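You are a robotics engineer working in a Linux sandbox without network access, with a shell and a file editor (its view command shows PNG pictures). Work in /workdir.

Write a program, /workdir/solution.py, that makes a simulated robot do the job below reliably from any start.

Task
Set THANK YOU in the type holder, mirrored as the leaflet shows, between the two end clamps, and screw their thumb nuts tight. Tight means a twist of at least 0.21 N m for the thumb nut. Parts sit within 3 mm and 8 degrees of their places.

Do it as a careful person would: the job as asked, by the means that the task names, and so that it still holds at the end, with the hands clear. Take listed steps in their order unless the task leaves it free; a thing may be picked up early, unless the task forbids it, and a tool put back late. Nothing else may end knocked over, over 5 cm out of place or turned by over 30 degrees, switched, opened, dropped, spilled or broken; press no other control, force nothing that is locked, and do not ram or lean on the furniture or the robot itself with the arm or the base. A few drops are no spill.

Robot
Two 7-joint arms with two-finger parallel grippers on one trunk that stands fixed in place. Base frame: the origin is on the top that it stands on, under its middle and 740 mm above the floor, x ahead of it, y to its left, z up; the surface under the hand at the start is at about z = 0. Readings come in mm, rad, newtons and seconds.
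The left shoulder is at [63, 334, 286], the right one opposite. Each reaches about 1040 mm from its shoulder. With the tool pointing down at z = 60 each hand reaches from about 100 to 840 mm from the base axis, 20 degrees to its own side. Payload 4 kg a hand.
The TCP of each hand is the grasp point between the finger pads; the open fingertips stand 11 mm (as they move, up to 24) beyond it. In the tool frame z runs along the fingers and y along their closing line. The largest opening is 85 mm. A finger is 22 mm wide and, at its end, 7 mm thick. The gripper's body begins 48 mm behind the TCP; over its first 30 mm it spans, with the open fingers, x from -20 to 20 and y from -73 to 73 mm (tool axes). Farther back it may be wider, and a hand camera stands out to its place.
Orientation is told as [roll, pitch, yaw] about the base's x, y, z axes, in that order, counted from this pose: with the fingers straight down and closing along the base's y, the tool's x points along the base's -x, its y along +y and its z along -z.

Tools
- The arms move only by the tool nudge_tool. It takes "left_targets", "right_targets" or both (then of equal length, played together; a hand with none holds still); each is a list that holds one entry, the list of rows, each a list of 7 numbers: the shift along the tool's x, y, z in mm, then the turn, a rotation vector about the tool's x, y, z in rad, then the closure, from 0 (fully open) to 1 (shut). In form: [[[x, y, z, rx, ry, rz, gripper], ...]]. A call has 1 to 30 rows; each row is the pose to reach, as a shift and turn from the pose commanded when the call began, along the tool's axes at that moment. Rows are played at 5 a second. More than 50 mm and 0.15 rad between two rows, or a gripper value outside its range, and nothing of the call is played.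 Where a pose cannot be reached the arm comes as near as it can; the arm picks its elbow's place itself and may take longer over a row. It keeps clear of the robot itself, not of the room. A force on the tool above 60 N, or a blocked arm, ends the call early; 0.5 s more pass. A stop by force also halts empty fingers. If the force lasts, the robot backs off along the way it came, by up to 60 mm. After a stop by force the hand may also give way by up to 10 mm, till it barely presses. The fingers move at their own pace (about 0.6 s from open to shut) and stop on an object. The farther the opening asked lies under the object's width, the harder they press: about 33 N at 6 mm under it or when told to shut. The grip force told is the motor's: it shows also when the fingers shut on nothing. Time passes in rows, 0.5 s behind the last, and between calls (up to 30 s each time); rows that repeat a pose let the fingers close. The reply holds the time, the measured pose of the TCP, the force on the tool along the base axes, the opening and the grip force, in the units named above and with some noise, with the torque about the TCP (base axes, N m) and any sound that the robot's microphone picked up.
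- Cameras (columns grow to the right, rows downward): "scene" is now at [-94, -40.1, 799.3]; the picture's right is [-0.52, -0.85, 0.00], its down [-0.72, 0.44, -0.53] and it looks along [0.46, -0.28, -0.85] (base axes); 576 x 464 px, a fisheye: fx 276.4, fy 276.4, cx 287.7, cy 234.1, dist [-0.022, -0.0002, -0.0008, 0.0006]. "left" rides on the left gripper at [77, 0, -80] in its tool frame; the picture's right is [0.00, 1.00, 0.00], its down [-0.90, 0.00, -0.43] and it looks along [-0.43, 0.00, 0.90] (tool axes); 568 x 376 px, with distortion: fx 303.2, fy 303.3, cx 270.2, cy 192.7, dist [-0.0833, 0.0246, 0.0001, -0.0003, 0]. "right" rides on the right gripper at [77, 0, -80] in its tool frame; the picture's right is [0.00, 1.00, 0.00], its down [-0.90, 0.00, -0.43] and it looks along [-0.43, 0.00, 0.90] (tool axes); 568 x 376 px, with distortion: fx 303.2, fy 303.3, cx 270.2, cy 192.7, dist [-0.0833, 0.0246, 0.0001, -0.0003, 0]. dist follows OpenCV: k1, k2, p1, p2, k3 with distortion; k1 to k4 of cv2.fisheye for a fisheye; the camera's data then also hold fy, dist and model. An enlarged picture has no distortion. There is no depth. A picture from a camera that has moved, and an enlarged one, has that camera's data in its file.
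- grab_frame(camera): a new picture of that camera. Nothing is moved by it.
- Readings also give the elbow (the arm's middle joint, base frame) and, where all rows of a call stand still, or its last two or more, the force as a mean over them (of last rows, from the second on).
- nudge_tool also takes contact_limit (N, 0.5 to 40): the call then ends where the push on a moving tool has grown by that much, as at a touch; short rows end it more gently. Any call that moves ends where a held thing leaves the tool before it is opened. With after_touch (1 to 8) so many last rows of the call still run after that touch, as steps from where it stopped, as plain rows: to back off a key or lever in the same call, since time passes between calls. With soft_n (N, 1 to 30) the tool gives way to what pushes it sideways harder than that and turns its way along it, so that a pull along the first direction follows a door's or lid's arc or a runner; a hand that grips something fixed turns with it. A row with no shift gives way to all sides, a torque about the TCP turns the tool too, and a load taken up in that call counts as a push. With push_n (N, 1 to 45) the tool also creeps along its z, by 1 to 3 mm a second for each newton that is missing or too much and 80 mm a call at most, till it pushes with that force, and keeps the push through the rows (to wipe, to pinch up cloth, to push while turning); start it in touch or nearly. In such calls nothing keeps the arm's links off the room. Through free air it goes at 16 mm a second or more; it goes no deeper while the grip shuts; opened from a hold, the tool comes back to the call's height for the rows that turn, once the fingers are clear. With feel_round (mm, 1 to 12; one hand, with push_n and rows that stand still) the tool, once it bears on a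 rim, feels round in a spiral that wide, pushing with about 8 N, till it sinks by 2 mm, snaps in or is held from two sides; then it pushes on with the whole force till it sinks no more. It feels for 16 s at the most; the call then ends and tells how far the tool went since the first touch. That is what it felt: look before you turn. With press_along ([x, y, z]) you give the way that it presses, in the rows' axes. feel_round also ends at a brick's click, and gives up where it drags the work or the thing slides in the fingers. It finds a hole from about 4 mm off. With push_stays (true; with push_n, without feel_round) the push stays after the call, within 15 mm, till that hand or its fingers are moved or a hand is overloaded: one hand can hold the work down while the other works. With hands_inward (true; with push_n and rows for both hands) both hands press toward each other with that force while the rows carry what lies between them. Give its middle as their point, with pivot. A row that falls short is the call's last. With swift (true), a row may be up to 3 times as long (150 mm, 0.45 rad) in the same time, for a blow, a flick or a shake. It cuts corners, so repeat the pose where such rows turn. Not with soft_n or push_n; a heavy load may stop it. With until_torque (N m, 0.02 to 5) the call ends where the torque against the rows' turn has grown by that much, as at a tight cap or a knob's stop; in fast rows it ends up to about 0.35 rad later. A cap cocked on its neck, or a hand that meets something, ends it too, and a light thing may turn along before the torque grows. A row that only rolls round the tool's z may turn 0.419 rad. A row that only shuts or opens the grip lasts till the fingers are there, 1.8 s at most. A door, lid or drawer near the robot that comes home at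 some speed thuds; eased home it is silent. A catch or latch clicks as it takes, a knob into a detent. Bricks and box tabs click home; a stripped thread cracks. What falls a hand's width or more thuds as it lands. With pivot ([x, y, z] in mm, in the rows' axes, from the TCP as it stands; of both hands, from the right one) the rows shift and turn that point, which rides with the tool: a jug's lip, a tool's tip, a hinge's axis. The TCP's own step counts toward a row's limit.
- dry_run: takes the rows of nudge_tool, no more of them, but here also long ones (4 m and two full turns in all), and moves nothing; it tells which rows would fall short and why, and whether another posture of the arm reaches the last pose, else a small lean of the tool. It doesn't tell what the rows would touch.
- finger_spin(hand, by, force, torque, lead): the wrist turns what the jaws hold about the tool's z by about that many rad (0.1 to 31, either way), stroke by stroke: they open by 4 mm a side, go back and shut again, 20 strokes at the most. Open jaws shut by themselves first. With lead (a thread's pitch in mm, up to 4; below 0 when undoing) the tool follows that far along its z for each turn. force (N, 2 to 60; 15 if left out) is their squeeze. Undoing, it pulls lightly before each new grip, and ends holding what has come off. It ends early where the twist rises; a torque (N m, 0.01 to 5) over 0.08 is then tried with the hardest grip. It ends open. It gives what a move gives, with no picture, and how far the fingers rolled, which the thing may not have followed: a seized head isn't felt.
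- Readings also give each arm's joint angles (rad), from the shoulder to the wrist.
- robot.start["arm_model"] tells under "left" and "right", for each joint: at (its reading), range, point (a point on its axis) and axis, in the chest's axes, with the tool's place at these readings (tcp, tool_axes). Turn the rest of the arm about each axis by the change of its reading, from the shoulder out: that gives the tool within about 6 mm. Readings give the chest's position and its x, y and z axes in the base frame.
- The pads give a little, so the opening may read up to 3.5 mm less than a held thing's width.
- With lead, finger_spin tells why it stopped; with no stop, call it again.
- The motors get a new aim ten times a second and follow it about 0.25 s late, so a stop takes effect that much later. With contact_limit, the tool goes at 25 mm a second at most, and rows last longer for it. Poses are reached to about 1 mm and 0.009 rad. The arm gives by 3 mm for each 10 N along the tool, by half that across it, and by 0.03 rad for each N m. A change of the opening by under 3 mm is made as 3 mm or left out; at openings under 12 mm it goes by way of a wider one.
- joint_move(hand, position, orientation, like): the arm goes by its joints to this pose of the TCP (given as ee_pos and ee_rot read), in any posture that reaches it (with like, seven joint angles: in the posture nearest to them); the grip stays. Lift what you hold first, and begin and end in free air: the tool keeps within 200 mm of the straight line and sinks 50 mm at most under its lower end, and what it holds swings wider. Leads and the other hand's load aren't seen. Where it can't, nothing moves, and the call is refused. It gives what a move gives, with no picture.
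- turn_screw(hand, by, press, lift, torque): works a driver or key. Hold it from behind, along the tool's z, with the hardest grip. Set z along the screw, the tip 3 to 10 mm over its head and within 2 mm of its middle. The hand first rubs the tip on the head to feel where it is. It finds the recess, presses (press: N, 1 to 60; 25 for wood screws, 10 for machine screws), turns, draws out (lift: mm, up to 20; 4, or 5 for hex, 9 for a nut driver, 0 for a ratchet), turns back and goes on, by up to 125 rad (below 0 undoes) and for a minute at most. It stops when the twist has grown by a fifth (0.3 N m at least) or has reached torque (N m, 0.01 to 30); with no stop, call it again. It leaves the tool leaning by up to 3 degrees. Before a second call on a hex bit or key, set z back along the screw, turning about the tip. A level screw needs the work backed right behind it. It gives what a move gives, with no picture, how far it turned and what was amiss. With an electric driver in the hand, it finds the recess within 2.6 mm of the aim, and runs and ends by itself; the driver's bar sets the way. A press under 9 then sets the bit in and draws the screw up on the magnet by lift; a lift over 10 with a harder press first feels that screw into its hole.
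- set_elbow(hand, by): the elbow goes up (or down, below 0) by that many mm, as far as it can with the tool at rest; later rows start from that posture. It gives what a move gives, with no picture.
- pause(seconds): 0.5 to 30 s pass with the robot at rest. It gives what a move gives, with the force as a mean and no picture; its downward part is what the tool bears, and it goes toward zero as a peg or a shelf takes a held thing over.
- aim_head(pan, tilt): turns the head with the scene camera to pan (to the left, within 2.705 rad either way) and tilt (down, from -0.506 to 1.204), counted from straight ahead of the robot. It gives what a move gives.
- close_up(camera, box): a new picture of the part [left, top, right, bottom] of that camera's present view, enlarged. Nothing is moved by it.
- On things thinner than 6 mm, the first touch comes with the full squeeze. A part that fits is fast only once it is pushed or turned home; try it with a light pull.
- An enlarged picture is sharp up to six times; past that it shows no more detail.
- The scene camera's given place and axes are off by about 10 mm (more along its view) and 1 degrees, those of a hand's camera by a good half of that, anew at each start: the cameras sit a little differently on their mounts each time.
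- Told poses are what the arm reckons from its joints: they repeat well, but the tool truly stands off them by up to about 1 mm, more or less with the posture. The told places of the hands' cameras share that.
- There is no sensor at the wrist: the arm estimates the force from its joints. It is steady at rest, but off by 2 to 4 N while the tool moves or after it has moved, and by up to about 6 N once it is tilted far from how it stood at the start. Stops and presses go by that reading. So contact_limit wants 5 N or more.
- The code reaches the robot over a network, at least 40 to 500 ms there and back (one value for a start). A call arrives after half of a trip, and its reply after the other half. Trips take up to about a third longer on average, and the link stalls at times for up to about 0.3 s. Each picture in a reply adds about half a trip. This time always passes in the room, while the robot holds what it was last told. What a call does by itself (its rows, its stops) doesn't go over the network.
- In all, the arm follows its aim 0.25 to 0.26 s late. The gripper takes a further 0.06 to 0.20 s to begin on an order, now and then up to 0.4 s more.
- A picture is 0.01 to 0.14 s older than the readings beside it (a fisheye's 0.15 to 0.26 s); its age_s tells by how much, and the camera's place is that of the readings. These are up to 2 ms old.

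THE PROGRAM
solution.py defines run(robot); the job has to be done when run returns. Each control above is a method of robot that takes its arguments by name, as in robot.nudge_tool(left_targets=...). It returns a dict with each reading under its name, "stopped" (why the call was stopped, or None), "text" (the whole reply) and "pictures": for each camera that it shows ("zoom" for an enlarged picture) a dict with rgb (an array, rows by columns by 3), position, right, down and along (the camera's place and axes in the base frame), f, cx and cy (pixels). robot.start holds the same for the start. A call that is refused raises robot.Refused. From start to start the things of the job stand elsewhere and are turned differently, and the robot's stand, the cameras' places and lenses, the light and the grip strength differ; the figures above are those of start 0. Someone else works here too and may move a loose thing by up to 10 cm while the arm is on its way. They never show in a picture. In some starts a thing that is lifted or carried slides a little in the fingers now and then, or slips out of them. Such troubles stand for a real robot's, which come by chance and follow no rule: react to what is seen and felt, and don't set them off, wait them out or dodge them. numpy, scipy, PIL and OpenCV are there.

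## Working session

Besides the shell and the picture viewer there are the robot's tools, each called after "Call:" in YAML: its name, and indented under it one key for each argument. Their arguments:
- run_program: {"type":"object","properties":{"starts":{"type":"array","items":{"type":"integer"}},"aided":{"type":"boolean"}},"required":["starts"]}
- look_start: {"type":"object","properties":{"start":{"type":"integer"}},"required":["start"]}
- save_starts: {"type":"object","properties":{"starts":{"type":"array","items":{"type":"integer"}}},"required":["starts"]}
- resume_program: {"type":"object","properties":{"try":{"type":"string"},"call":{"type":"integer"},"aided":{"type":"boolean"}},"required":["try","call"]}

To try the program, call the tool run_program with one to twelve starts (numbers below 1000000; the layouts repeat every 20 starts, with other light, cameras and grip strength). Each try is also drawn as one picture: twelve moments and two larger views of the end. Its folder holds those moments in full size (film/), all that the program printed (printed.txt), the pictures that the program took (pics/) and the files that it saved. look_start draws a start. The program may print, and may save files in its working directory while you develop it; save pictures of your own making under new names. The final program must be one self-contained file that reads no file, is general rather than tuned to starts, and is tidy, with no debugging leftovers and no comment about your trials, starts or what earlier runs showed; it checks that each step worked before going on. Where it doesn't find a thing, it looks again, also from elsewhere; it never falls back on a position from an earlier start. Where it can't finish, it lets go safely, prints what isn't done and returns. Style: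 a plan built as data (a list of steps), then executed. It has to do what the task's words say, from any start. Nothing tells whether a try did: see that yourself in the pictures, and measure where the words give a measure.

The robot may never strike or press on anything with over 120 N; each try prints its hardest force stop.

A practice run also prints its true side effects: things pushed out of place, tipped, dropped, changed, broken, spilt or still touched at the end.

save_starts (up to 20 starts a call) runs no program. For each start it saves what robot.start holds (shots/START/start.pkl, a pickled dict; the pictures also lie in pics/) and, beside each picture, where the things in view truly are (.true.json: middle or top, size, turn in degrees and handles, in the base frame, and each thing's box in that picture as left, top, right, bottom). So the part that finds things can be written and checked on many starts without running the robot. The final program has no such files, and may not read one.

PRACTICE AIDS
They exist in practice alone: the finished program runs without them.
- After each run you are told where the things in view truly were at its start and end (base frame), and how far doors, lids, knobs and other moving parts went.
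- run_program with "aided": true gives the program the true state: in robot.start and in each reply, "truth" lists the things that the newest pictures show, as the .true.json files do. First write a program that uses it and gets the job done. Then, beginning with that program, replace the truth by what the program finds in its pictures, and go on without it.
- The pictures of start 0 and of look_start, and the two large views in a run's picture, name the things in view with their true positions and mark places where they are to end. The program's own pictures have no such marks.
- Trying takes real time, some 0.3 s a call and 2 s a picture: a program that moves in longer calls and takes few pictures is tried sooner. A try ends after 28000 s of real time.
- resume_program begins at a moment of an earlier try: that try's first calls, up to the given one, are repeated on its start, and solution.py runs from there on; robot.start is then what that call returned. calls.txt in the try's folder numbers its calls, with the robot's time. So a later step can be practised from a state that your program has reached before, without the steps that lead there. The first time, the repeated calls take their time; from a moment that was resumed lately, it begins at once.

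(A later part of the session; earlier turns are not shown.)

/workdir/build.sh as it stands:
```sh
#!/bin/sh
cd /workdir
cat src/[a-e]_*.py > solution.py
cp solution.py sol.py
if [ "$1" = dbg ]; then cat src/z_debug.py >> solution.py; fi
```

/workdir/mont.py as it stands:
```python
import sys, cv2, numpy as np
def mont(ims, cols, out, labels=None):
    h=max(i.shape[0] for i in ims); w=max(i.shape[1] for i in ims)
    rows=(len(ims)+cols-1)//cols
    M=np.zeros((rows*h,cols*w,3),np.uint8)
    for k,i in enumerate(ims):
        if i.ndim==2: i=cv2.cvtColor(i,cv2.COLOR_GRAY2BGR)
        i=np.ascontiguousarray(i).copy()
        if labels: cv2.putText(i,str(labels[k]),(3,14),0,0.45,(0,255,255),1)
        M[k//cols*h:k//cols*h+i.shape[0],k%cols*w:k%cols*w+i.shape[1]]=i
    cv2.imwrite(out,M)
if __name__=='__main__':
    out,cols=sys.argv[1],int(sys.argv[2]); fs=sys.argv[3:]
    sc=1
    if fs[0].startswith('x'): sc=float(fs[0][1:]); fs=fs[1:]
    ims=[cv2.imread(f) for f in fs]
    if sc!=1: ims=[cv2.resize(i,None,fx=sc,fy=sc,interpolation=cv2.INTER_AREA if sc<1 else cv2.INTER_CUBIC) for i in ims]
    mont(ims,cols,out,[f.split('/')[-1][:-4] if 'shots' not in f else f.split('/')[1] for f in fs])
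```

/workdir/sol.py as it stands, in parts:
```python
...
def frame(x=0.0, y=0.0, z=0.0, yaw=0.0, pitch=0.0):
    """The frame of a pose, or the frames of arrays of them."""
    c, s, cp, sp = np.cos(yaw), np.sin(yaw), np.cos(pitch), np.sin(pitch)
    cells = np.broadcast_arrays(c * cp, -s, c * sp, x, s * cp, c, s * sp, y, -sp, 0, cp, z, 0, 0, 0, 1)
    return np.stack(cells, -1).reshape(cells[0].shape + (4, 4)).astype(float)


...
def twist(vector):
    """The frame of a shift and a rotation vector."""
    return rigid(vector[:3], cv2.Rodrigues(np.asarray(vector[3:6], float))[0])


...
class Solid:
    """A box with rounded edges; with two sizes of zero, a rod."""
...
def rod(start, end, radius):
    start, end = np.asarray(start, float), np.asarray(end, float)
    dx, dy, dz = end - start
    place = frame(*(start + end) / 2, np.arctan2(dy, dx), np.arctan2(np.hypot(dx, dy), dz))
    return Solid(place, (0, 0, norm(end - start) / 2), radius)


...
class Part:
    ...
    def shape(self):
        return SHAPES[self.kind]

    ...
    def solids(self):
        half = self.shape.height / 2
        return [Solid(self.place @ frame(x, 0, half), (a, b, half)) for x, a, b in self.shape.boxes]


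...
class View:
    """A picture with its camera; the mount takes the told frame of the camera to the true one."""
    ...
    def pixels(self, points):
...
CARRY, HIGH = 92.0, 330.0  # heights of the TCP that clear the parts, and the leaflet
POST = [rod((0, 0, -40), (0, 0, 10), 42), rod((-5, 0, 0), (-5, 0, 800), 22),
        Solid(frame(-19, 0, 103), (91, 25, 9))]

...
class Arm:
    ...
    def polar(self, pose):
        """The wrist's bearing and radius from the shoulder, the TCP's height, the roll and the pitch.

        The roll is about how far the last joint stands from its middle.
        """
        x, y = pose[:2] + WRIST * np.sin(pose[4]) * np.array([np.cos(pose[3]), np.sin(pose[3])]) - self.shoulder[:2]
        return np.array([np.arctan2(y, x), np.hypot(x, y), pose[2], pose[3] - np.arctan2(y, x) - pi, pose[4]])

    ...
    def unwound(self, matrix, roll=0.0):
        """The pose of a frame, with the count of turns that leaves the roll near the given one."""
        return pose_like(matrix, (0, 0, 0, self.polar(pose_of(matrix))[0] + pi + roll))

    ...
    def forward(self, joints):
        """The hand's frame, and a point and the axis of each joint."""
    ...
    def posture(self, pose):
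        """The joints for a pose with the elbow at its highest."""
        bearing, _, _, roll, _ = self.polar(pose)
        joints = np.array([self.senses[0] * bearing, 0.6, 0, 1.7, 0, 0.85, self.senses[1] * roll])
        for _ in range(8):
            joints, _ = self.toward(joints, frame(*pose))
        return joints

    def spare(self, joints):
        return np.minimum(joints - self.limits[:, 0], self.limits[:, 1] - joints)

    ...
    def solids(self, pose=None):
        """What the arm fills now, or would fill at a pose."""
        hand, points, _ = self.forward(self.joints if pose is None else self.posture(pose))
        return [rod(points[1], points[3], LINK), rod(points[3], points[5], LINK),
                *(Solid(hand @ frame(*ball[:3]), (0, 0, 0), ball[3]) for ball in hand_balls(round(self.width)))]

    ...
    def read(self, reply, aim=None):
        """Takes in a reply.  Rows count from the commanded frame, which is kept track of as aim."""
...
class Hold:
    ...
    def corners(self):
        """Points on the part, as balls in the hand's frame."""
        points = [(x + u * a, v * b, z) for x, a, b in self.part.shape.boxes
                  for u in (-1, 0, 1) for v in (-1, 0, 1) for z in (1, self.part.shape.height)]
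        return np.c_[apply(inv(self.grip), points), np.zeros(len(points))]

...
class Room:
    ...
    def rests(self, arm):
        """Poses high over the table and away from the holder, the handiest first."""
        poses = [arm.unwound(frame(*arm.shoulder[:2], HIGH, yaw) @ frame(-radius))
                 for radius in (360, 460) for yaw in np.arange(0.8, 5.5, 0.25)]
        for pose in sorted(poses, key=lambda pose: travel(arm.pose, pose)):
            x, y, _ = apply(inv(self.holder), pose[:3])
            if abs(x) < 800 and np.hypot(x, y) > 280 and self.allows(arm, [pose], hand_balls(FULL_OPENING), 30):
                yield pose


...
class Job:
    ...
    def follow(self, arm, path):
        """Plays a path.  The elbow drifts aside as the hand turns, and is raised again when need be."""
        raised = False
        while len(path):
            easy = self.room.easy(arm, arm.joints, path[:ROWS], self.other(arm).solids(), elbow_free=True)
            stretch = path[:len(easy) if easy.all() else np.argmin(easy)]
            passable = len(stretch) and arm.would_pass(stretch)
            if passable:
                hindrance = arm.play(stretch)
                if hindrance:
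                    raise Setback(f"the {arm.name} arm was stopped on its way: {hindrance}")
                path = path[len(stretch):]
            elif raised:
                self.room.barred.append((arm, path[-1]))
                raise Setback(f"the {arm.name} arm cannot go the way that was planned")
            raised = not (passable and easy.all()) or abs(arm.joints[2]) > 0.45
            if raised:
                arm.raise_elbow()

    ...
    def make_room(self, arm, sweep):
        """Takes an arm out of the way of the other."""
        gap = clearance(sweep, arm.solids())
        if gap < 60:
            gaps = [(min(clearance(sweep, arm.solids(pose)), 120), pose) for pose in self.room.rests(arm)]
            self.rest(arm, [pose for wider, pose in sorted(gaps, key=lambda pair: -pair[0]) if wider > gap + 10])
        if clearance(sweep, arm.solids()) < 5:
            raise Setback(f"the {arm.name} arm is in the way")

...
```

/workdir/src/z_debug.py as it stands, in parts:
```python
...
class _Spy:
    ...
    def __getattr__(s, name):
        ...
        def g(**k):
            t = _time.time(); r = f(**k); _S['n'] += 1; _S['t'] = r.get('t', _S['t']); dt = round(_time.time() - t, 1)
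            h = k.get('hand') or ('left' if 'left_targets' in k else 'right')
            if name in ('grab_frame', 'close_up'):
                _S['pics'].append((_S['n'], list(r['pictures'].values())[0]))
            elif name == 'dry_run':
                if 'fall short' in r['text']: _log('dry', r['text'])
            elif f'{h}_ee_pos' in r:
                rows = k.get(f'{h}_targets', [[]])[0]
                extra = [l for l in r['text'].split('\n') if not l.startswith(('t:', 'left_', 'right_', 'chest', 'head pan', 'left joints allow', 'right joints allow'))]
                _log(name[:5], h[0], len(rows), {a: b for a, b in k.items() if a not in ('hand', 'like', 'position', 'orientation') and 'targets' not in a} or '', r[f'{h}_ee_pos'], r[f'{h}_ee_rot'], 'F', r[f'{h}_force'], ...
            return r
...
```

Call:
run_program:
  starts: [1]

```text
start 1: the program ran to its end; ended at 24 s after 16 calls; force stops 0; side effects: none; picture: runs/014_start1/film.png
truly, at the start (base frame, mm): letter t block middle [558.0, -511.0, 14.0], turned -43.0 degrees; letter h block middle [414.0, 126.0, 14.0], turned 176.0 degrees; letter a block middle [231.0, -298.0, 14.0], turned 164.0 degrees; letter n block middle [403.0, 22.0, 14.0], turned 49.0 degrees; letter k block middle [170.0, -256.0, 14.0], turned 129.0 degrees; heart block middle [511.0, 297.0, 14.0], turned 58.0 degrees; letter y block middle [371.0, -354.0, 14.0], turned 92.0 degrees; letter o block middle [146.0, -52.0, 14.0], turned -169.0 degrees; letter u block middle [222.0, -238.0, 14.0], turned 91.0 degrees; heart block middle [238.0, 42.0, 14.0], turned 96.0 degrees; end clamp middle [296.0, 266.0, 5.0], turned 114.0 degrees; end clamp middle [286.0, -493.0, 5.0], turned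 -74.0 degrees; thumb nut middle [441.0, 216.0, 7.0], turned -88.0 degrees; thumb nut middle [400.0, -523.0, 7.0], turned -26.0 degrees; leaflet middle [560.0, -77.0, 133.0], turned -88.0 degrees
truly, at the end (base frame, mm): letter t block middle [558.0, -511.0, 14.0], turned -43.0 degrees; letter h block middle [414.0, 126.0, 14.0], turned 176.0 degrees; letter a block middle [231.0, -298.0, 14.0], turned 164.0 degrees; letter n block middle [403.0, 22.0, 14.0], turned 49.0 degrees; letter k block middle [170.0, -256.0, 14.0], turned 129.0 degrees; heart block middle [511.0, 297.0, 14.0], turned 58.0 degrees; letter y block middle [371.0, -354.0, 14.0], turned 92.0 degrees; letter o block middle [146.0, -52.0, 14.0], turned -169.0 degrees; letter u block middle [222.0, -238.0, 14.0], turned 91.0 degrees; heart block middle [238.0, 42.0, 14.0], turned 96.0 degrees; end clamp middle [296.0, 266.0, 5.0], turned 114.0 degrees; end clamp middle [286.0, -493.0, 5.0], turned -74.0 degrees; thumb nut middle [441.0, 216.0, 7.0], turned -88.0 degrees; thumb nut middle [400.0, -523.0, 7.0], turned -26.0 degrees; leaflet middle [560.0, -77.0, 133.0], turned -88.0 degrees
None
None
None
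left [330.   150.05 380.07   3.5   -0.6 ]
None
left [249.98 149.94 380.06   3.58  -1.  ]
None
left [280.13 130.12 330.1    3.5   -1.2 ]
None
left [430.1  329.92 379.87   3.72   0.  ]
None
right [ 330.05 -150.    379.95    2.78   -0.6 ]
None
right [ 250.02 -150.14  400.16    2.7    -1.1 ]
```

```bash
cd /workdir && ls runs | tail -3 && ls runs/014_start1 runs/014_start1/pics && python3 - <<'E'
import pickle,numpy as np
from mont import mont
P=pickle.load(open('runs/014_start1/pics.pkl','rb'))
mont([np.asarray(p['rgb']) for p in P],3,'tmp/m.png',[str(i) for i in range(len(P))])
E
```

```text
012_start1
013_start1
014_start1
runs/014_start1:
calls.txt
film
film.png
pics
pics.pkl
printed.txt
solution.py

runs/014_start1/pics:
000_left.json
000_left.png
000_right.json
000_right.png
000_scene.json
000_scene.png
006_left.json
006_left.png
009_left.json
009_left.png
011_left.json
011_left.png
013_left.json
013_left.png
018_right.json
018_right.png
020_right.json
020_right.png
```

View /workdir/tmp/m.png

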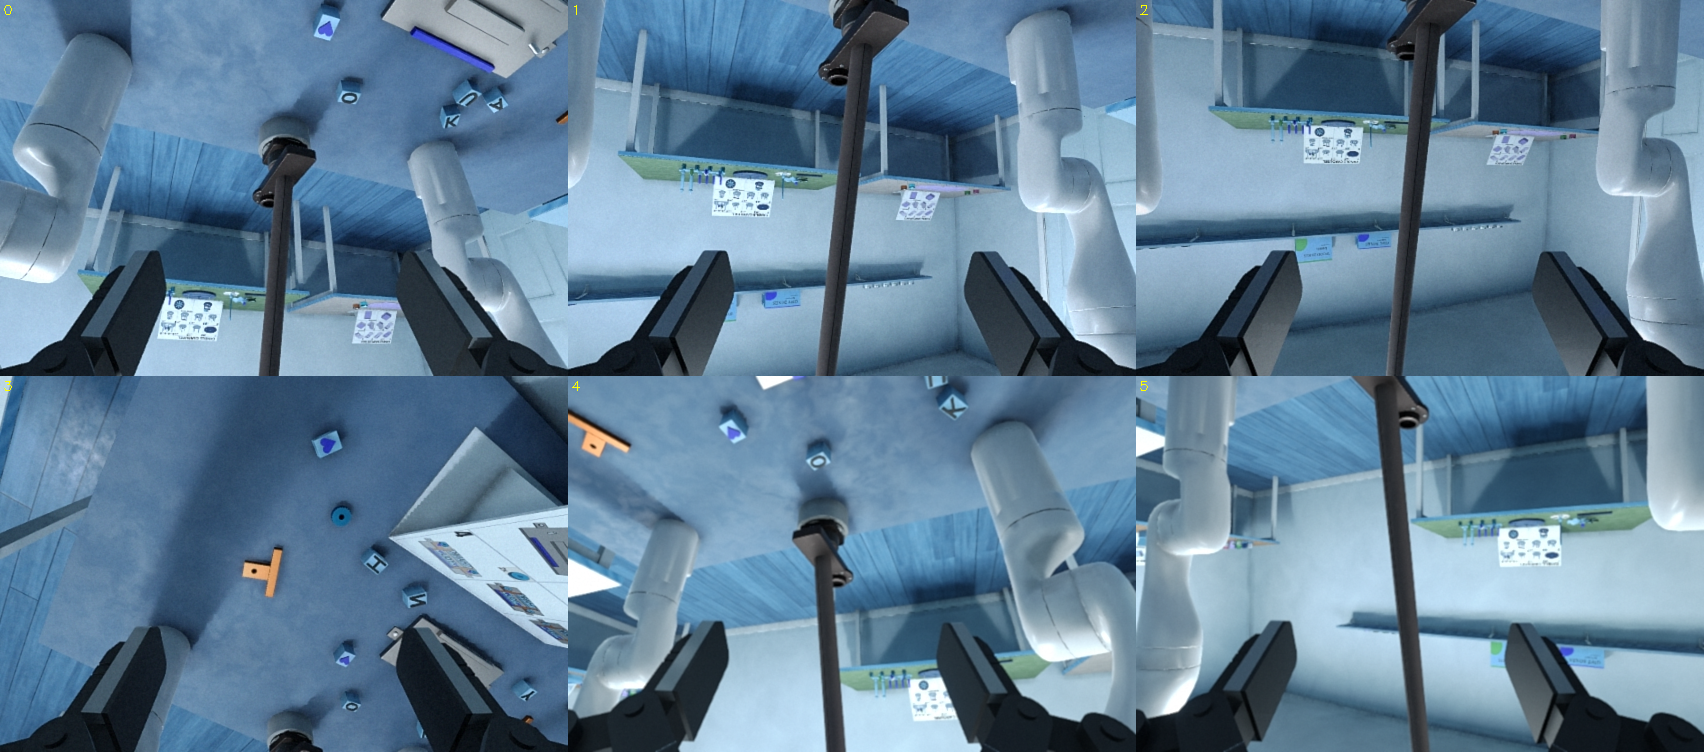

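```bash
cd /workdir && export OMP_NUM_THREADS=1 && ./build.sh && cat > tmp/t_pole.py <<'E'
import sys; sys.path.insert(0,'/workdir')
import pickle
from sol import *
from mont import mont
np.set_printoptions(suppress=True,precision=1)
P=pickle.load(open('runs/014_start1/pics.pkl','rb'))
ML=twist(np.r_[-4.4,1.26,8.23,np.radians([-0.55,0.14,-0.37])]); MR=twist(np.r_[0.87,3.7,-6.44,np.radians([0.45,0.57,-0.62])])
V=[View(p,ML if i<4 else MR) for i,p in enumerate(P)]
obs={0:[(283,180),(269,375)],1:[(292,50),(260,375)],2:[(292,30),(257,375)],4:[(258,184),(264,375)],5:[(250,14),(282,375)]}
def res(v):
    z=np.linspace(60,700,400); pts=np.c_[v[0]+v[2]*(z-100),v[1]+v[3]*(z-100),z]
    out=[]
    for i,o in obs.items():
        px=V[i].pixels(pts); k=np.argsort(px[:,1])
        out+=[np.interp(y,px[k,1],px[k,0])-x for x,y in o]
    return out
r=least_squares(res,[0,0,0,0]); print(r.x[:2],r.x[2:]*100,np.array(res(r.x)))
ims=[]
for i in (0,1,4,5):
    im=cv2.resize(np.asarray(P[i]['rgb'])[...,::-1].copy(),None,fx=2,fy=2)
    v=r.x
    for z in range(100,701,50):
        u=V[i].pixels(np.array([v[0]+v[2]*(z-100),v[1]+v[3]*(z-100),z]))*2
        cv2.circle(im,tuple(map(int,u)),3,(0,255,0),-1); cv2.putText(im,str(z),(int(u[0])+25,int(u[1])),0,.5,(0,255,255))
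    for c in [(72,25,112),(72,-25,112),(-110,25,112),(-110,-25,112)]:
        u=V[i].pixels(np.array(c,float))*2; cv2.circle(im,tuple(map(int,u)),3,(0,0,255),-1)
    ims.append(im[:,300:850])
cv2.imwrite('tmp/m.png',np.hstack(ims))
E
python3 tmp/t_pole.py
```

```text
[-5.7 -0.2] [-22.    0.4] [ 0.3 -0.4  0.9 -1.4 -0.6  1.6 -2.4  2.6  0.8 -1.6]
```

View /workdir/tmp/m.png

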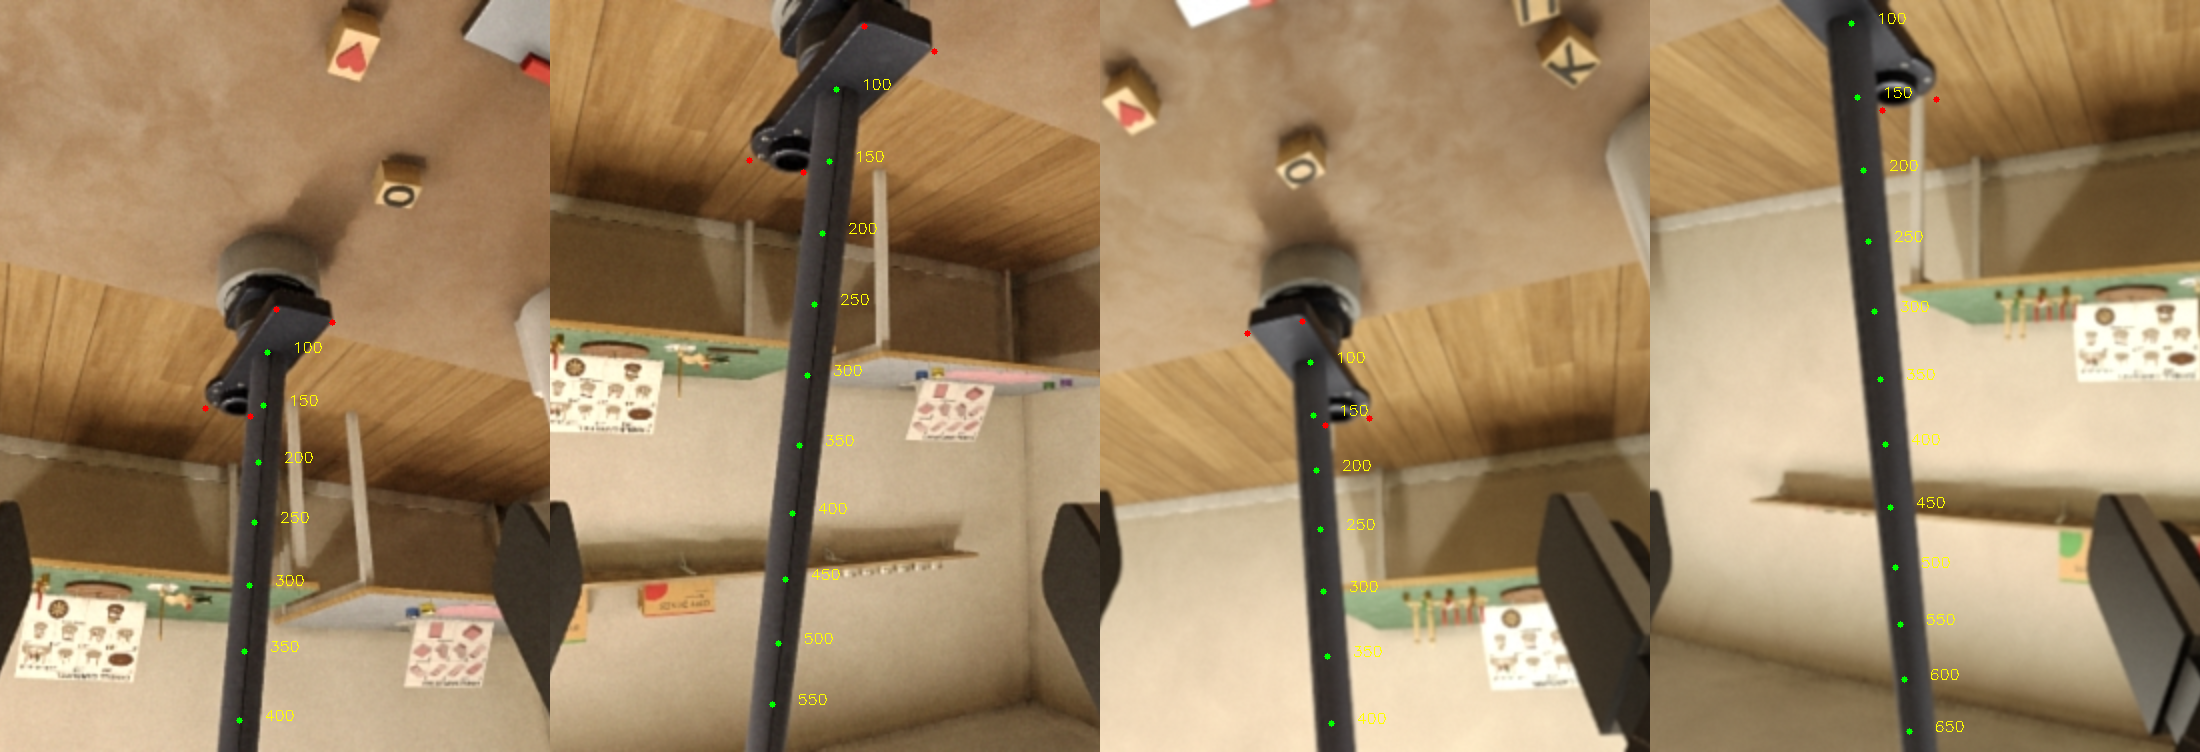

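```bash
cd /workdir && export OMP_NUM_THREADS=1 && python3 - <<'E'
import re
def sub(f,a,b):
    s=open(f).read(); assert s.count(a)==1,(f,a,s.count(a)); open(f,'w').write(s.replace(a,b))
sub('src/c_arm.py','''POST = [rod((0, 0, -40), (0, 0, 10), 42), rod((-5, 0, 0), (-5, 0, 800), 22),
        Solid(frame(-19, 0, 103), (91, 25, 9))]''','''POST = [rod((0, 0, -40), (0, 0, 10), 42), rod((0, 0, 0), (0, 0, 70), 34), Solid(frame(-19, 0, 103), (91, 25, 9)),
        rod((-5, 0, 100), (-150, 0, 760), 22), rod((-150, 0, 790), (-110, 0, 790), 70)]''')
sub('src/d_room.py','for z in (1, self.part.shape.height)','for z in (3, self.part.shape.height)')
sub('src/c_arm.py','''    def spare(self, joints):''','''    def swivel(self, joints):
        """How far the elbow is turned from its highest place, round the line from shoulder to wrist."""
        shoulder, elbow, wrist = self.forward(joints)[1][[1, 3, 5]]
        normal = np.cross(elbow - shoulder, wrist - shoulder)
        return np.arcsin(min(1, abs(normal[2]) / norm(normal) * norm(wrist - shoulder) / norm((wrist - shoulder)[:2])))

    def spare(self, joints):''')
sub('src/e_job.py','abs(arm.joints[2]) > 0.45','arm.swivel(arm.joints) > 0.4')
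sub('src/d_room.py','''        poses = [arm.unwound(frame(*arm.shoulder[:2], HIGH, yaw) @ frame(-radius))
                 for radius in (360, 460) for yaw in np.arange(0.8, 5.5, 0.25)]
''','''        roll, outward = np.clip(arm.polar(arm.pose)[3], -1.5, 1.5), np.sign(arm.shoulder[1])
        poses = arm.poses([(outward * bearing, radius, HIGH, roll, 0)
                           for radius in (360, 460) for bearing in np.arange(-0.7, 2.6, 0.25)])
''')
sub('src/e_job.py','arm.solids(pose)), 120)','arm.solids(pose)), 90)')
sub('src/z_debug.py',"'q3', r[f'{h}_joint angles'][2], dt","'q', np.array(r[f'{h}_joint angles']), dt")
E
./build.sh dbg && python3 - <<'E'
from sol import *
import pickle
class R: pass
r=R(); r.start=pickle.load(open('shots/1/start.pkl','rb'))
a=Arm(r,'left'); print(a.limits, a.swivel(a.joints), a.swivel(a.posture(a.pose)), a.points, a.axes)
E
```

```text
[[-3.05433  3.05433]
 [ 0.       2.19911]
 [-3.05433  3.05433]
 [ 0.03491  2.53073]
 [-3.05433  3.05433]
 [-2.04204  2.04204]
 [-3.05433  3.05433]] 0.2845133246642468 0.019096933543220992 [[ 60.132   329.976   157.5    ]
 [ 62.134   334.9752  285.8    ]
 [183.01752 293.72684 453.1    ]
 [297.59676 241.781   621.8    ]
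 [457.9442  110.31684 644.2    ]
 [541.31844  45.88348 654.9    ]
 [541.11832  45.58356 487.4    ]] [[ 0.0000000e+00  0.0000000e+00 -1.0000000e+00]
 [ 3.6967172e-01  9.2915228e-01  0.0000000e+00]
 [ 5.6341044e-01 -2.2412540e-01  7.9520000e-01]
 [ 6.1300360e-01  7.5875492e-01 -2.2040000e-01]
 [ 7.8805716e-01 -6.0741532e-01  1.0060000e-01]
 [ 6.1051688e-01  7.9195592e-01 -8.0000000e-04]
 [-3.0032000e-04 -7.9988000e-04 -1.0000000e+00]]
```

Call:
run_program:
  starts: [1]

```text
start 1: the program ran to its end; ended at 2737 s after 1195 calls; force stops 0; side effects: none; picture: runs/015_start1/film.png
truly, at the start (base frame, mm): letter t block middle [558.0, -511.0, 14.0], turned -43.0 degrees; letter h block middle [414.0, 126.0, 14.0], turned 176.0 degrees; letter a block middle [231.0, -298.0, 14.0], turned 164.0 degrees; letter n block middle [403.0, 22.0, 14.0], turned 49.0 degrees; letter k block middle [170.0, -256.0, 14.0], turned 129.0 degrees; heart block middle [511.0, 297.0, 14.0], turned 58.0 degrees; letter y block middle [371.0, -354.0, 14.0], turned 92.0 degrees; letter o block middle [146.0, -52.0, 14.0], turned -169.0 degrees; letter u block middle [222.0, -238.0, 14.0], turned 91.0 degrees; heart block middle [238.0, 42.0, 14.0], turned 96.0 degrees; end clamp middle [296.0, 266.0, 5.0], turned 114.0 degrees; end clamp middle [286.0, -493.0, 5.0], turned -74.0 degrees; thumb nut middle [441.0, 216.0, 7.0], turned -88.0 degrees; thumb nut middle [400.0, -523.0, 7.0], turned -26.0 degrees; leaflet middle [560.0, -77.0, 133.0], turned -88.0 degrees
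truly, at the end (base frame, mm): letter t block middle [558.0, -511.0, 14.0], turned -43.0 degrees; letter h block middle [414.0, 126.0, 14.0], turned 176.0 degrees; letter a block middle [231.0, -298.0, 14.0], turned 164.0 degrees; letter n block middle [403.0, 22.0, 14.0], turned 49.0 degrees; letter k block middle [353.0, -103.0, 26.0], turned -90.0 degrees; heart block middle [511.0, 297.0, 14.0], turned 58.0 degrees; letter y block middle [371.0, -354.0, 14.0], turned 92.0 degrees; letter o block middle [146.0, -52.0, 14.0], turned -169.0 degrees; letter u block middle [222.0, -238.0, 14.0], turned 91.0 degrees; heart block middle [238.0, 42.0, 14.0], turned 96.0 degrees; end clamp middle [325.0, -61.0, 17.0], turned 90.0 degrees; end clamp middle [325.0, -240.0, 17.0], turned -90.0 degrees; thumb nut middle [441.0, 216.0, 7.0], turned -88.0 degrees; thumb nut middle [400.0, -523.0, 7.0], turned -26.0 degrees; leaflet middle [560.0, -77.0, 133.0], turned -88.0 degrees
330.4] [0.002, 0.002, 2.532] F [3.9, -1.3, -0.4] w 36.5 q [ 0.56  0.25 -0.27  1.5   0.07  1.4  -1.45] 2.5 ['right hand out of reach, approached as far as the arm can: row 1']
[1177 t2695 r4980] nudge r 6  [144.0, 50.5, 330.7] [0.0, 0.0, 3.141] F [1.6, -0.5, -0.6] w 36.5 q [ 0.9   0.24 -0.58  1.55  0.13  1.39 -1.49] 3.8 
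[1178 t2695 r4983] notice heart[238, 42, 90] O[148, -50, 9] U[222, -235, 90] | A H N O T U Y heart heart nut nut nut unseen 18 cpu 1.3
[1180 t2700 r4993] nudge l 6  [534.0, 253.7, 329.4] [0.002, 0.001, -2.094] F [-1.3, 1.1, -4.5] w 42.2 q [ 0.44  0.42  0.46  1.28 -0.18  1.48 -1.05] 6.6 
[1181 t2700 r4998] notice heart[511, 296, 63] nut[442, 215, -90] H[413, 125, 0] | A H N O T U Y heart heart nut nut nut unseen 12 cpu 3.8
[1183 t2709 r5009] nudge r 15  [519.4, -352.8, 328.7] [0.003, 0.0, 1.74] F [0.9, 2.1, 1.1] w 36.5 q [-0.01  0.36  0.06  1.34 -0.02  1.44 -1.33] 5.7 
[1185 t2713 r5015] nudge l 13  [143.8, -49.9, 328.4] [0.0, 0.003, 3.14] F [1.7, 0.6, -1.7] w 42.2 q [ 1.3   0.19 -0.07  1.57  0.02  1.38 -1.37] 4.6 
[1186 t2713 r5018] notice heart[236, 41, 99] U[221, -238, 90] O[146, -53, 9] A[230, -296, 162] | A H N O T U Y heart heart nut nut nut unseen 8 cpu 1.8
[1188 t2719 r5022] nudge r 9  [284.3, -602.7, 329.3] [-0.004, 0.0, 2.095] F [1.5, 0.3, 1.1] w 36.5 q [-0.65  0.1   0.27  1.68 -0.03  1.36 -0.12] 2.8 
[1189 t2719 r5027] notice nut[401, -524, -90] T[558, -510, -45] | A H N O T U Y heart heart nut nut nut unseen 5 cpu 3.5
[1191 t2727 r5032] nudge l 15  [584.0, 252.9, 329.5] [-0.004, -0.002, -2.095] F [-0.5, 0.2, -3.0] w 42.2 q [ 0.37  0.55  0.44  1.07 -0.23  1.57 -1.03] 3.0 
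[1192 t2727 r5038] notice heart[511, 296, 63] nut[442, 214, -90] | A H N O T U Y heart heart nut nut nut unseen 2 cpu 4.5
[1194 t2736 r5059] nudge r 11  [614.1, -404.7, 330.3] [0.003, -0.002, 1.046] F [0.9, 1.1, -0.4] w 36.5 q [-0.02  0.62  0.26  0.92 -0.15  1.62 -1.87] 9.9 
[1195 t2736 r5064] notice Y[373, -354, 90] | A H N O T U Y heart heart nut nut nut unseen 0 cpu 2.8
Setback: no K is to be found.
Not done: set the K at x -49, y 28.
Not done: set the N at x -24, y 28.
Not done: set the A at x -0, y 28.
Not done: set the H at x 24, y 28.
Not done: set the T at x 48, y 28.
Not done: set the heart at x -49, y -28.
Not done: set the U at x -24, y -28.
Not done: set the O at x -0, y -28.
Not done: set the Y at x 24, y -28.
Not done: set the heart at x 48, y -28.
Not done: screw the nut at x -100, y 0.
Not done: screw the nut at x 100, y 0.
[1195 t2736 r5065] end
```

```bash
cd /workdir && sed -n '45,125p' runs/015_start1/printed.txt | cut -c1-230
```

```text
[57 t77 r135] fit share 1.00 n 152 d [-3.35  5.01 -5.88  0.36  0.48 -0.87] at [ 328.07 -147.77   -5.88   -1.59] cpu 0.0
[57 t77 r135] calibrate mount [ 1.08  3.8  -6.62  0.45  0.51 -0.69] holder [ 324.54 -149.57    0.    -90.06] err 0.17 cpu 0.1
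[57 t77 r136] calibrate mount [ 1.09  3.83 -6.67  0.46  0.51 -0.69] holder [ 324.53 -149.63   -0.    -90.07] err 0.16 cpu 0.1
[57 t77 r136] calibrate mount [ -2.04  -0.17 -21.68   0.37  -0.12  -0.56] holder [ 324.53 -149.63   -0.    -90.07] err 0.11 cpu 0.1
[57 t77 r139] find_leaflet [-70.   142.     0.     0.05] 0.91 cpu 3.4
[57 t77 r139] find_wall [  0. 400.   0.  -0.] 0.35 cpu 0.1
[57 t77 r140] notice  |  unseen 345 cpu 1.4
[57 t77 r142] notice  |  unseen 345 cpu 2.0
[57 t77 r145] notice  |  unseen 345 cpu 2.5
[57 t77 r148] notice  |  unseen 345 cpu 3.5
[57 t77 r151] notice  |  unseen 345 cpu 2.5
[57 t77 r154] notice  |  unseen 345 cpu 2.8
[57 t77 r157] notice Y[369, -352, 90] U[221, -238, 90] O[148, -53, 9] A[230, -297, 162] | A O U Y unseen 345 cpu 3.5
[57 t77 r161] notice heart[238, 39, 99] U[221, -240, 90] N[403, 20, 45] K[170, -258, 126] H[413, 123, 0] | A H K N O U Y heart unseen 345 cpu 4.1
[57 t77 r165] notice  | A H K N O U Y heart unseen 345 cpu 3.6
[57 t77 r169] notice N[404, 21, 45] H[415, 125, 0] A[142, 74, 18] | A A H K N O U Y heart unseen 345 cpu 3.9
[64 t77 r209] notice  | A A H K N O U Y heart unseen 345 cpu 1.7
[64 t77 r211] notice  | A A H K N O U Y heart unseen 345 cpu 2.3
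[64 t77 r213] notice  | A A H K N O U Y heart unseen 345 cpu 2.5
[64 t77 r217] notice  | A A H K N O U Y heart unseen 345 cpu 3.6
[64 t77 r219] notice  | A A H K N O U Y heart unseen 345 cpu 2.5
[64 t77 r222] notice  | A A H K N O U Y heart unseen 345 cpu 2.9
[66 t128 r240] nudge l 6  [419.2, 349.3, 330.2] [0.003, 0.004, 2.735] F [-2.0, 0.7, -1.6] w 85.1 q [-0.05  0.12  0.01  1.65 -0.01  1.36  0.47] 3.2 
[68 t132 r245] nudge r 11  [185.6, 147.0, 330.1] [0.0, 0.0, 2.096] F [-0.9, -0.4, -0.1] w 85.1 q [ 1.58  0.46  0.45  1.23 -0.19  1.5  -2.2 ] 4.2 
[69 t132 r249] notice heart[239, 42, 99] nut[440, 215, -90] clamp[292, 276, 117] | A H K N O U Y clamp heart nut unseen 295 cpu 2.4
[69 t132 r249] plan hang the clamp at x -100, y 0: right final pick [291.94 276.4   26.2    2.04   0.  ] put [324.59 -49.64  38.15   1.57  -0.  ] cpu 0.1
[71 t136 r255] nudge l 4  [367.5, 518.6, 330.0] [0.0, 0.0, -3.054] F [0.5, -1.8, -2.8] w 85.1 q [-0.34  0.12  0.25  1.66 -0.03  1.37  0.5 ] 2.8 
[73 t140 r259] nudge r 7  [291.9, 276.9, 92.7] [0.0, -0.005, 2.042] F [-0.2, 0.4, -0.6] w 36.5 q [ 1.36  1.02  0.41  0.94 -0.37  1.24 -2.11] 3.3 
[74 t140 r261] notice clamp[290, 274, 117] | A H K N O U Y clamp heart nut unseen 292 cpu 1.1
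[74 t140 r261] fit share 1.00 n 120 d [ 0.96 -2.4  -0.78 -0.   -0.06 -3.33] at [291.67 276.35  -0.7    1.98] cpu 0.0
[75 t146 r268] nudge r 18 {'contact_limit': 14} [291.4, 276.6, 26.8] [0.004, 0.001, 1.981] F [2.1, -1.1, 2.5] w 36.5 q [ 1.36  1.1   0.4   0.98 -0.4   1.13 -2.15] 6.9 
[76 t147 r271] nudge r 1  [291.4, 276.8, 25.9] [0.005, 0.001, 1.981] F [1.1, -1.9, 2.9] w 25.8 q [ 1.36  1.1   0.4   0.98 -0.4   1.13 -2.15] 2.8 
[77 t148 r273] nudge r 2  [291.1, 275.7, 92.4] [-0.003, 0.001, 1.981] F [1.0, 2.2, -1.2] w 25.8 q [ 1.37  1.02  0.42  0.95 -0.37  1.24 -2.17] 2.2 
[79 t151 r279] nudge r 9  [324.5, -50.2, 91.9] [-0.002, -0.002, 1.574] F [0.8, -0.1, -0.8] w 25.8 q [ 1.2   0.53  0.53  2.04 -0.42  0.68 -1.96] 5.4 
[80 t151 r280] fit share 0.99 n 120 d [-0.57  0.48 -0.3   0.06 -0.4   0.15] at [325.05 -50.51  65.76   1.58] cpu 0.0
[81 t156 r288] nudge r 15 {'contact_limit': 14} [325.1, -49.2, 38.0] [0.004, 0.005, 1.567] F [-1.9, 0.5, 2.6] w 25.8 q [ 1.13  0.65  0.44  2.06 -0.52  0.54 -1.88] 7.6 
[81 t156 r288] lower ((0, 27.5), (0, -1.0)) -> -0.5 part [-0.27  0.11 -0.45  0.34 -0.1  -0.01] cpu 0.0
[82 t157 r291] nudge r 1  [325.2, -49.3, 38.0] [0.004, 0.003, 1.565] F [1.2, 0.5, 0.5] w 36.5 q [ 1.12  0.65  0.44  2.06 -0.52  0.54 -1.88] 3.3 
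[83 t158 r293] nudge r 2  [325.6, -48.8, 92.3] [-0.005, 0.004, 1.565] F [-0.6, 0.5, 0.9] w 36.5 q [ 1.21  0.54  0.54  2.03 -0.42  0.69 -1.97] 1.6 
[84 t158 r294] fit share 0.81 n 120 d [-0.16 -0.54 -0.79  0.27  0.15 -0.04] at [325.15 -49.8   11.24   1.57] cpu 0.0
Done: hang the clamp at x -100, y 0.
[91 t158 r306] notice  | A H K N O U Y heart nut unseen 292 cpu 1.5
[91 t158 r308] notice  | A H K N O U Y heart nut unseen 292 cpu 1.9
[91 t158 r311] notice  | A H K N O U Y heart nut unseen 292 cpu 2.5
[91 t158 r313] notice  | A H K N O U Y heart nut unseen 292 cpu 2.8
[91 t158 r316] notice  | A H K N O U Y heart nut unseen 292 cpu 2.2
[91 t158 r318] notice  | A H K N O U Y heart nut unseen 292 cpu 2.6
[93 t178 r335] nudge r 11  [519.2, -351.6, 330.3] [0.002, 0.002, 1.595] F [0.8, 1.9, 1.3] w 36.5 q [ 0.41  0.4   0.71  1.36 -0.26  1.48 -1.26] 4.9 
[95 t183 r341] nudge l 20  [228.1, -139.7, 330.1] [-0.002, 0.005, -2.616] F [0.7, -0.5, -3.0] w 85.1 q [ 1.15  0.47 -0.14  1.18  0.07  1.5  -1.8 ] 4.9 
[96 t183 r346] notice U[221, -238, 90] K[170, -256, 126] O[146, -53, 9] A[230, -298, 162] Y[369, -354, 90] clamp[287, -499, -72] heart[386, -490, -135] | A H K N O U Y clamp heart heart nut unseen 246 cpu 4.3
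[96 t183 r346] plan hang the clamp at x 100, y 0: right final pick [ 286.8  -499.1    26.05    1.88   -0.  ] put [ 324.39 -249.64   38.1     1.57   -0.  ] cpu 0.1
[98 t192 r353] nudge r 9  [288.2, -499.0, 91.6] [0.001, -0.002, 1.885] F [2.0, 0.6, 0.0] w 36.5 q [-0.18  0.38  0.59  2.34 -0.43  0.52 -0.15] 3.1 
[99 t192 r355] notice nut[399, -523, -90] clamp[291, -505, -72] | A H K N O U Y clamp heart nut nut unseen 231 cpu 1.0
[99 t192 r355] fit share 0.90 n 111 d [-3.48 -1.41 -1.04 -0.14 -0.18 -2.38] at [ 288.75 -501.72   -1.16   -1.3 ] cpu 0.0
[100 t197 r360] nudge r 18 {'contact_limit': 14} [289.5, -502.1, 25.7] [-0.002, -0.002, 1.839] F [0.1, 0.1, 0.1] w 36.5 q [-0.41  0.57  0.31  2.39 -0.69  0.27  0.05] 4.3 
[101 t199 r362] nudge r 1  [288.5, -502.1, 26.1] [-0.003, -0.002, 1.839] F [-0.2, 0.0, 0.8] w 25.8 q [-0.42  0.56  0.31  2.39 -0.69  0.27  0.05] 2.6 
[102 t200 r365] nudge r 2  [289.0, -501.2, 91.7] [-0.002, 0.0, 1.839] F [1.9, -1.4, -1.8] w 25.8 q [-0.17  0.38  0.61  2.34 -0.44  0.52 -0.17] 2.8 
[104 t204 r372] nudge l 10  [384.9, 173.9, 330.2] [0.003, -0.005, -2.091] F [0.0, 0.3, -2.0] w 85.1 q [ 0.55  0.12  0.13  1.66 -0.02  1.36 -1.47] 5.4 
[106 t206 r377] nudge r 6  [323.2, -249.0, 91.7] [-0.004, 0.0, 1.572] F [0.5, -0.7, -0.1] w 25.8 q [ 0.87  0.39  0.73  2.38 -0.52  0.53 -1.28] 4.3 
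[107 t206 r378] fit share 0.70 n 87 d [-0.67 -0.52 -0.84 -0.12 -0.4   0.51] at [ 323.69 -248.2    64.7    -1.56] cpu 0.1
[108 t210 r387] nudge r 15 {'contact_limit': 14} [324.6, -250.8, 38.0] [-0.002, -0.005, 1.564] F [1.8, -1.6, 2.9] w 25.8 q [ 0.63  0.53  0.46  2.42 -0.8   0.33 -1.03] 8.2 
[108 t210 r387] lower ((0, 27.5), (0, -1.0)) -> -0.9 part [ 0.36 -0.27 -0.94 -0.06 -0.13  0.18] cpu 0.0
[109 t211 r389] nudge r 1  [324.5, -251.0, 36.8] [-0.002, -0.005, 1.564] F [1.7, -1.6, -0.2] w 36.9 q [ 0.62  0.54  0.45  2.42 -0.8   0.32 -1.03] 2.7 
[110 t212 r391] nudge r 2  [324.3, -250.9, 91.5] [-0.003, -0.007, 1.562] F [1.4, 0.1, -1.1] w 36.5 q [ 0.85  0.39  0.73  2.38 -0.53  0.53 -1.27] 1.4 
[111 t212 r392] fit share 0.71 n 99 d [ 0.38  0.85 -1.09 -0.4   0.    0.33] at [ 325.26 -250.01   10.88   -1.57] cpu 0.1
Done: hang the clamp at x 100, y 0.
[111 t212 r392] plan set the K at x -49, y 28: left final pick [ 169.97 -256.02   36.74    2.2     0.  ] put [ 351.48 -102.55   48.83    4.71    0.  ] cpu 0.1
[113 t217 r397] nudge r 15  [288.4, -729.2, 330.9] [0.0, 0.001, 0.591] F [2.2, 1.7, 0.6] w 36.5 q [-0.39  0.5   1.11  1.36 -0.45  1.54 -1.09] 3.5 
[114 t219 r399] set_e r 0 {'by': 300} [288.9, -728.8, 330.5] [0.0, 0.0, 0.591] F [0.1, -1.4, 1.4] w 36.5 q [-0.71  0.38  0.52  1.35 -0.18  1.46 -1.33] 2.0 ['right hand out of reach, approached as far as the arm can: row 1']
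[116 t223 r403] nudge l 15  [169.2, -256.3, 91.5] [0.0, -0.001, 2.196] F [-0.8, -0.5, -0.5] w 41.4 q [ 1.22  0.91 -0.35  1.2   0.31  1.09 -0.64] 3.5 
[117 t223 r406] notice A[230, -298, 162] U[221, -240, 90] K[170, -258, 126] | A H K N O U Y heart nut nut unseen 231 cpu 1.1
[117 t223 r406] fit share 0.95 n 130 d [ 0.74  0.59  0.05 -0.01  0.05  2.81] at [ 169.07 -257.26   -0.02    2.25] cpu 0.0
[118 t229 r410] nudge l 15 {'contact_limit': 14} [169.4, -257.4, 36.1] [0.002, -0.002, 2.243] F [0.4, -1.2, -2.0] w 41.4 q [ 1.23  0.98 -0.31  1.24  0.31  0.97 -0.69] 4.2 
[119 t230 r412] nudge l 1  [169.5, -257.3, 36.1] [0.002, -0.002, 2.243] F [0.4, -1.1, -1.4] w 31.9 q [ 1.23  0.98 -0.31  1.24  0.31  0.97 -0.69] 1.8 
[120 t231 r414] nudge l 2  [169.1, -256.5, 91.8] [-0.002, -0.003, 2.251] F [0.8, 0.7, -2.6] w 31.9 q [ 1.23  0.91 -0.33  1.2   0.29  1.09 -0.68] 2.0 
[122 t237 r423] nudge l 18  [351.2, -102.3, 91.9] [-0.002, -0.002, -1.571] F [0.7, -1.2, -2.1] w 31.9 q [ 1.14  0.73  0.28  1.54 -0.24  0.9  -2.35] 7.6 
[123 t237 r425] fit share 0.93 n 126 d [ 0.3  -1.04  0.77  0.03 -0.11  0.11] at [ 351.33 -103.68   55.95   -1.57] cpu 0.0
[124 t240 r429] nudge l 9 {'contact_limit': 14} [351.9, -105.3, 60.4] [-0.002, -0.002, -1.571] F [-1.8, -0.1, -1.5] w 31.9 q [ 1.13  0.79  0.27  1.56 -0.26  0.83 -2.34] 4.2 
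[124 t240 r429] lower ((3, 35), (3, 13.0)) -> 12.4 part [ 3.13 -0.7  12.35 -0.1  -0.24  0.14] cpu 0.0
[125 t242 r431] nudge l 5 {'contact_limit': 14} [352.0, -105.8, 47.7] [-0.002, -0.002, -1.571] F [-2.2, -0.2, 0.1] w 31.9 q [ 1.13  0.81  0.26  1.56 -0.27  0.81 -2.33] 2.2 
[125 t242 r431] lower ((3, 13.0), (3, -0.5)) -> -0.3 part [ 3.63 -0.6  -0.35 -0.1  -0.24  0.14] cpu 0.0
```

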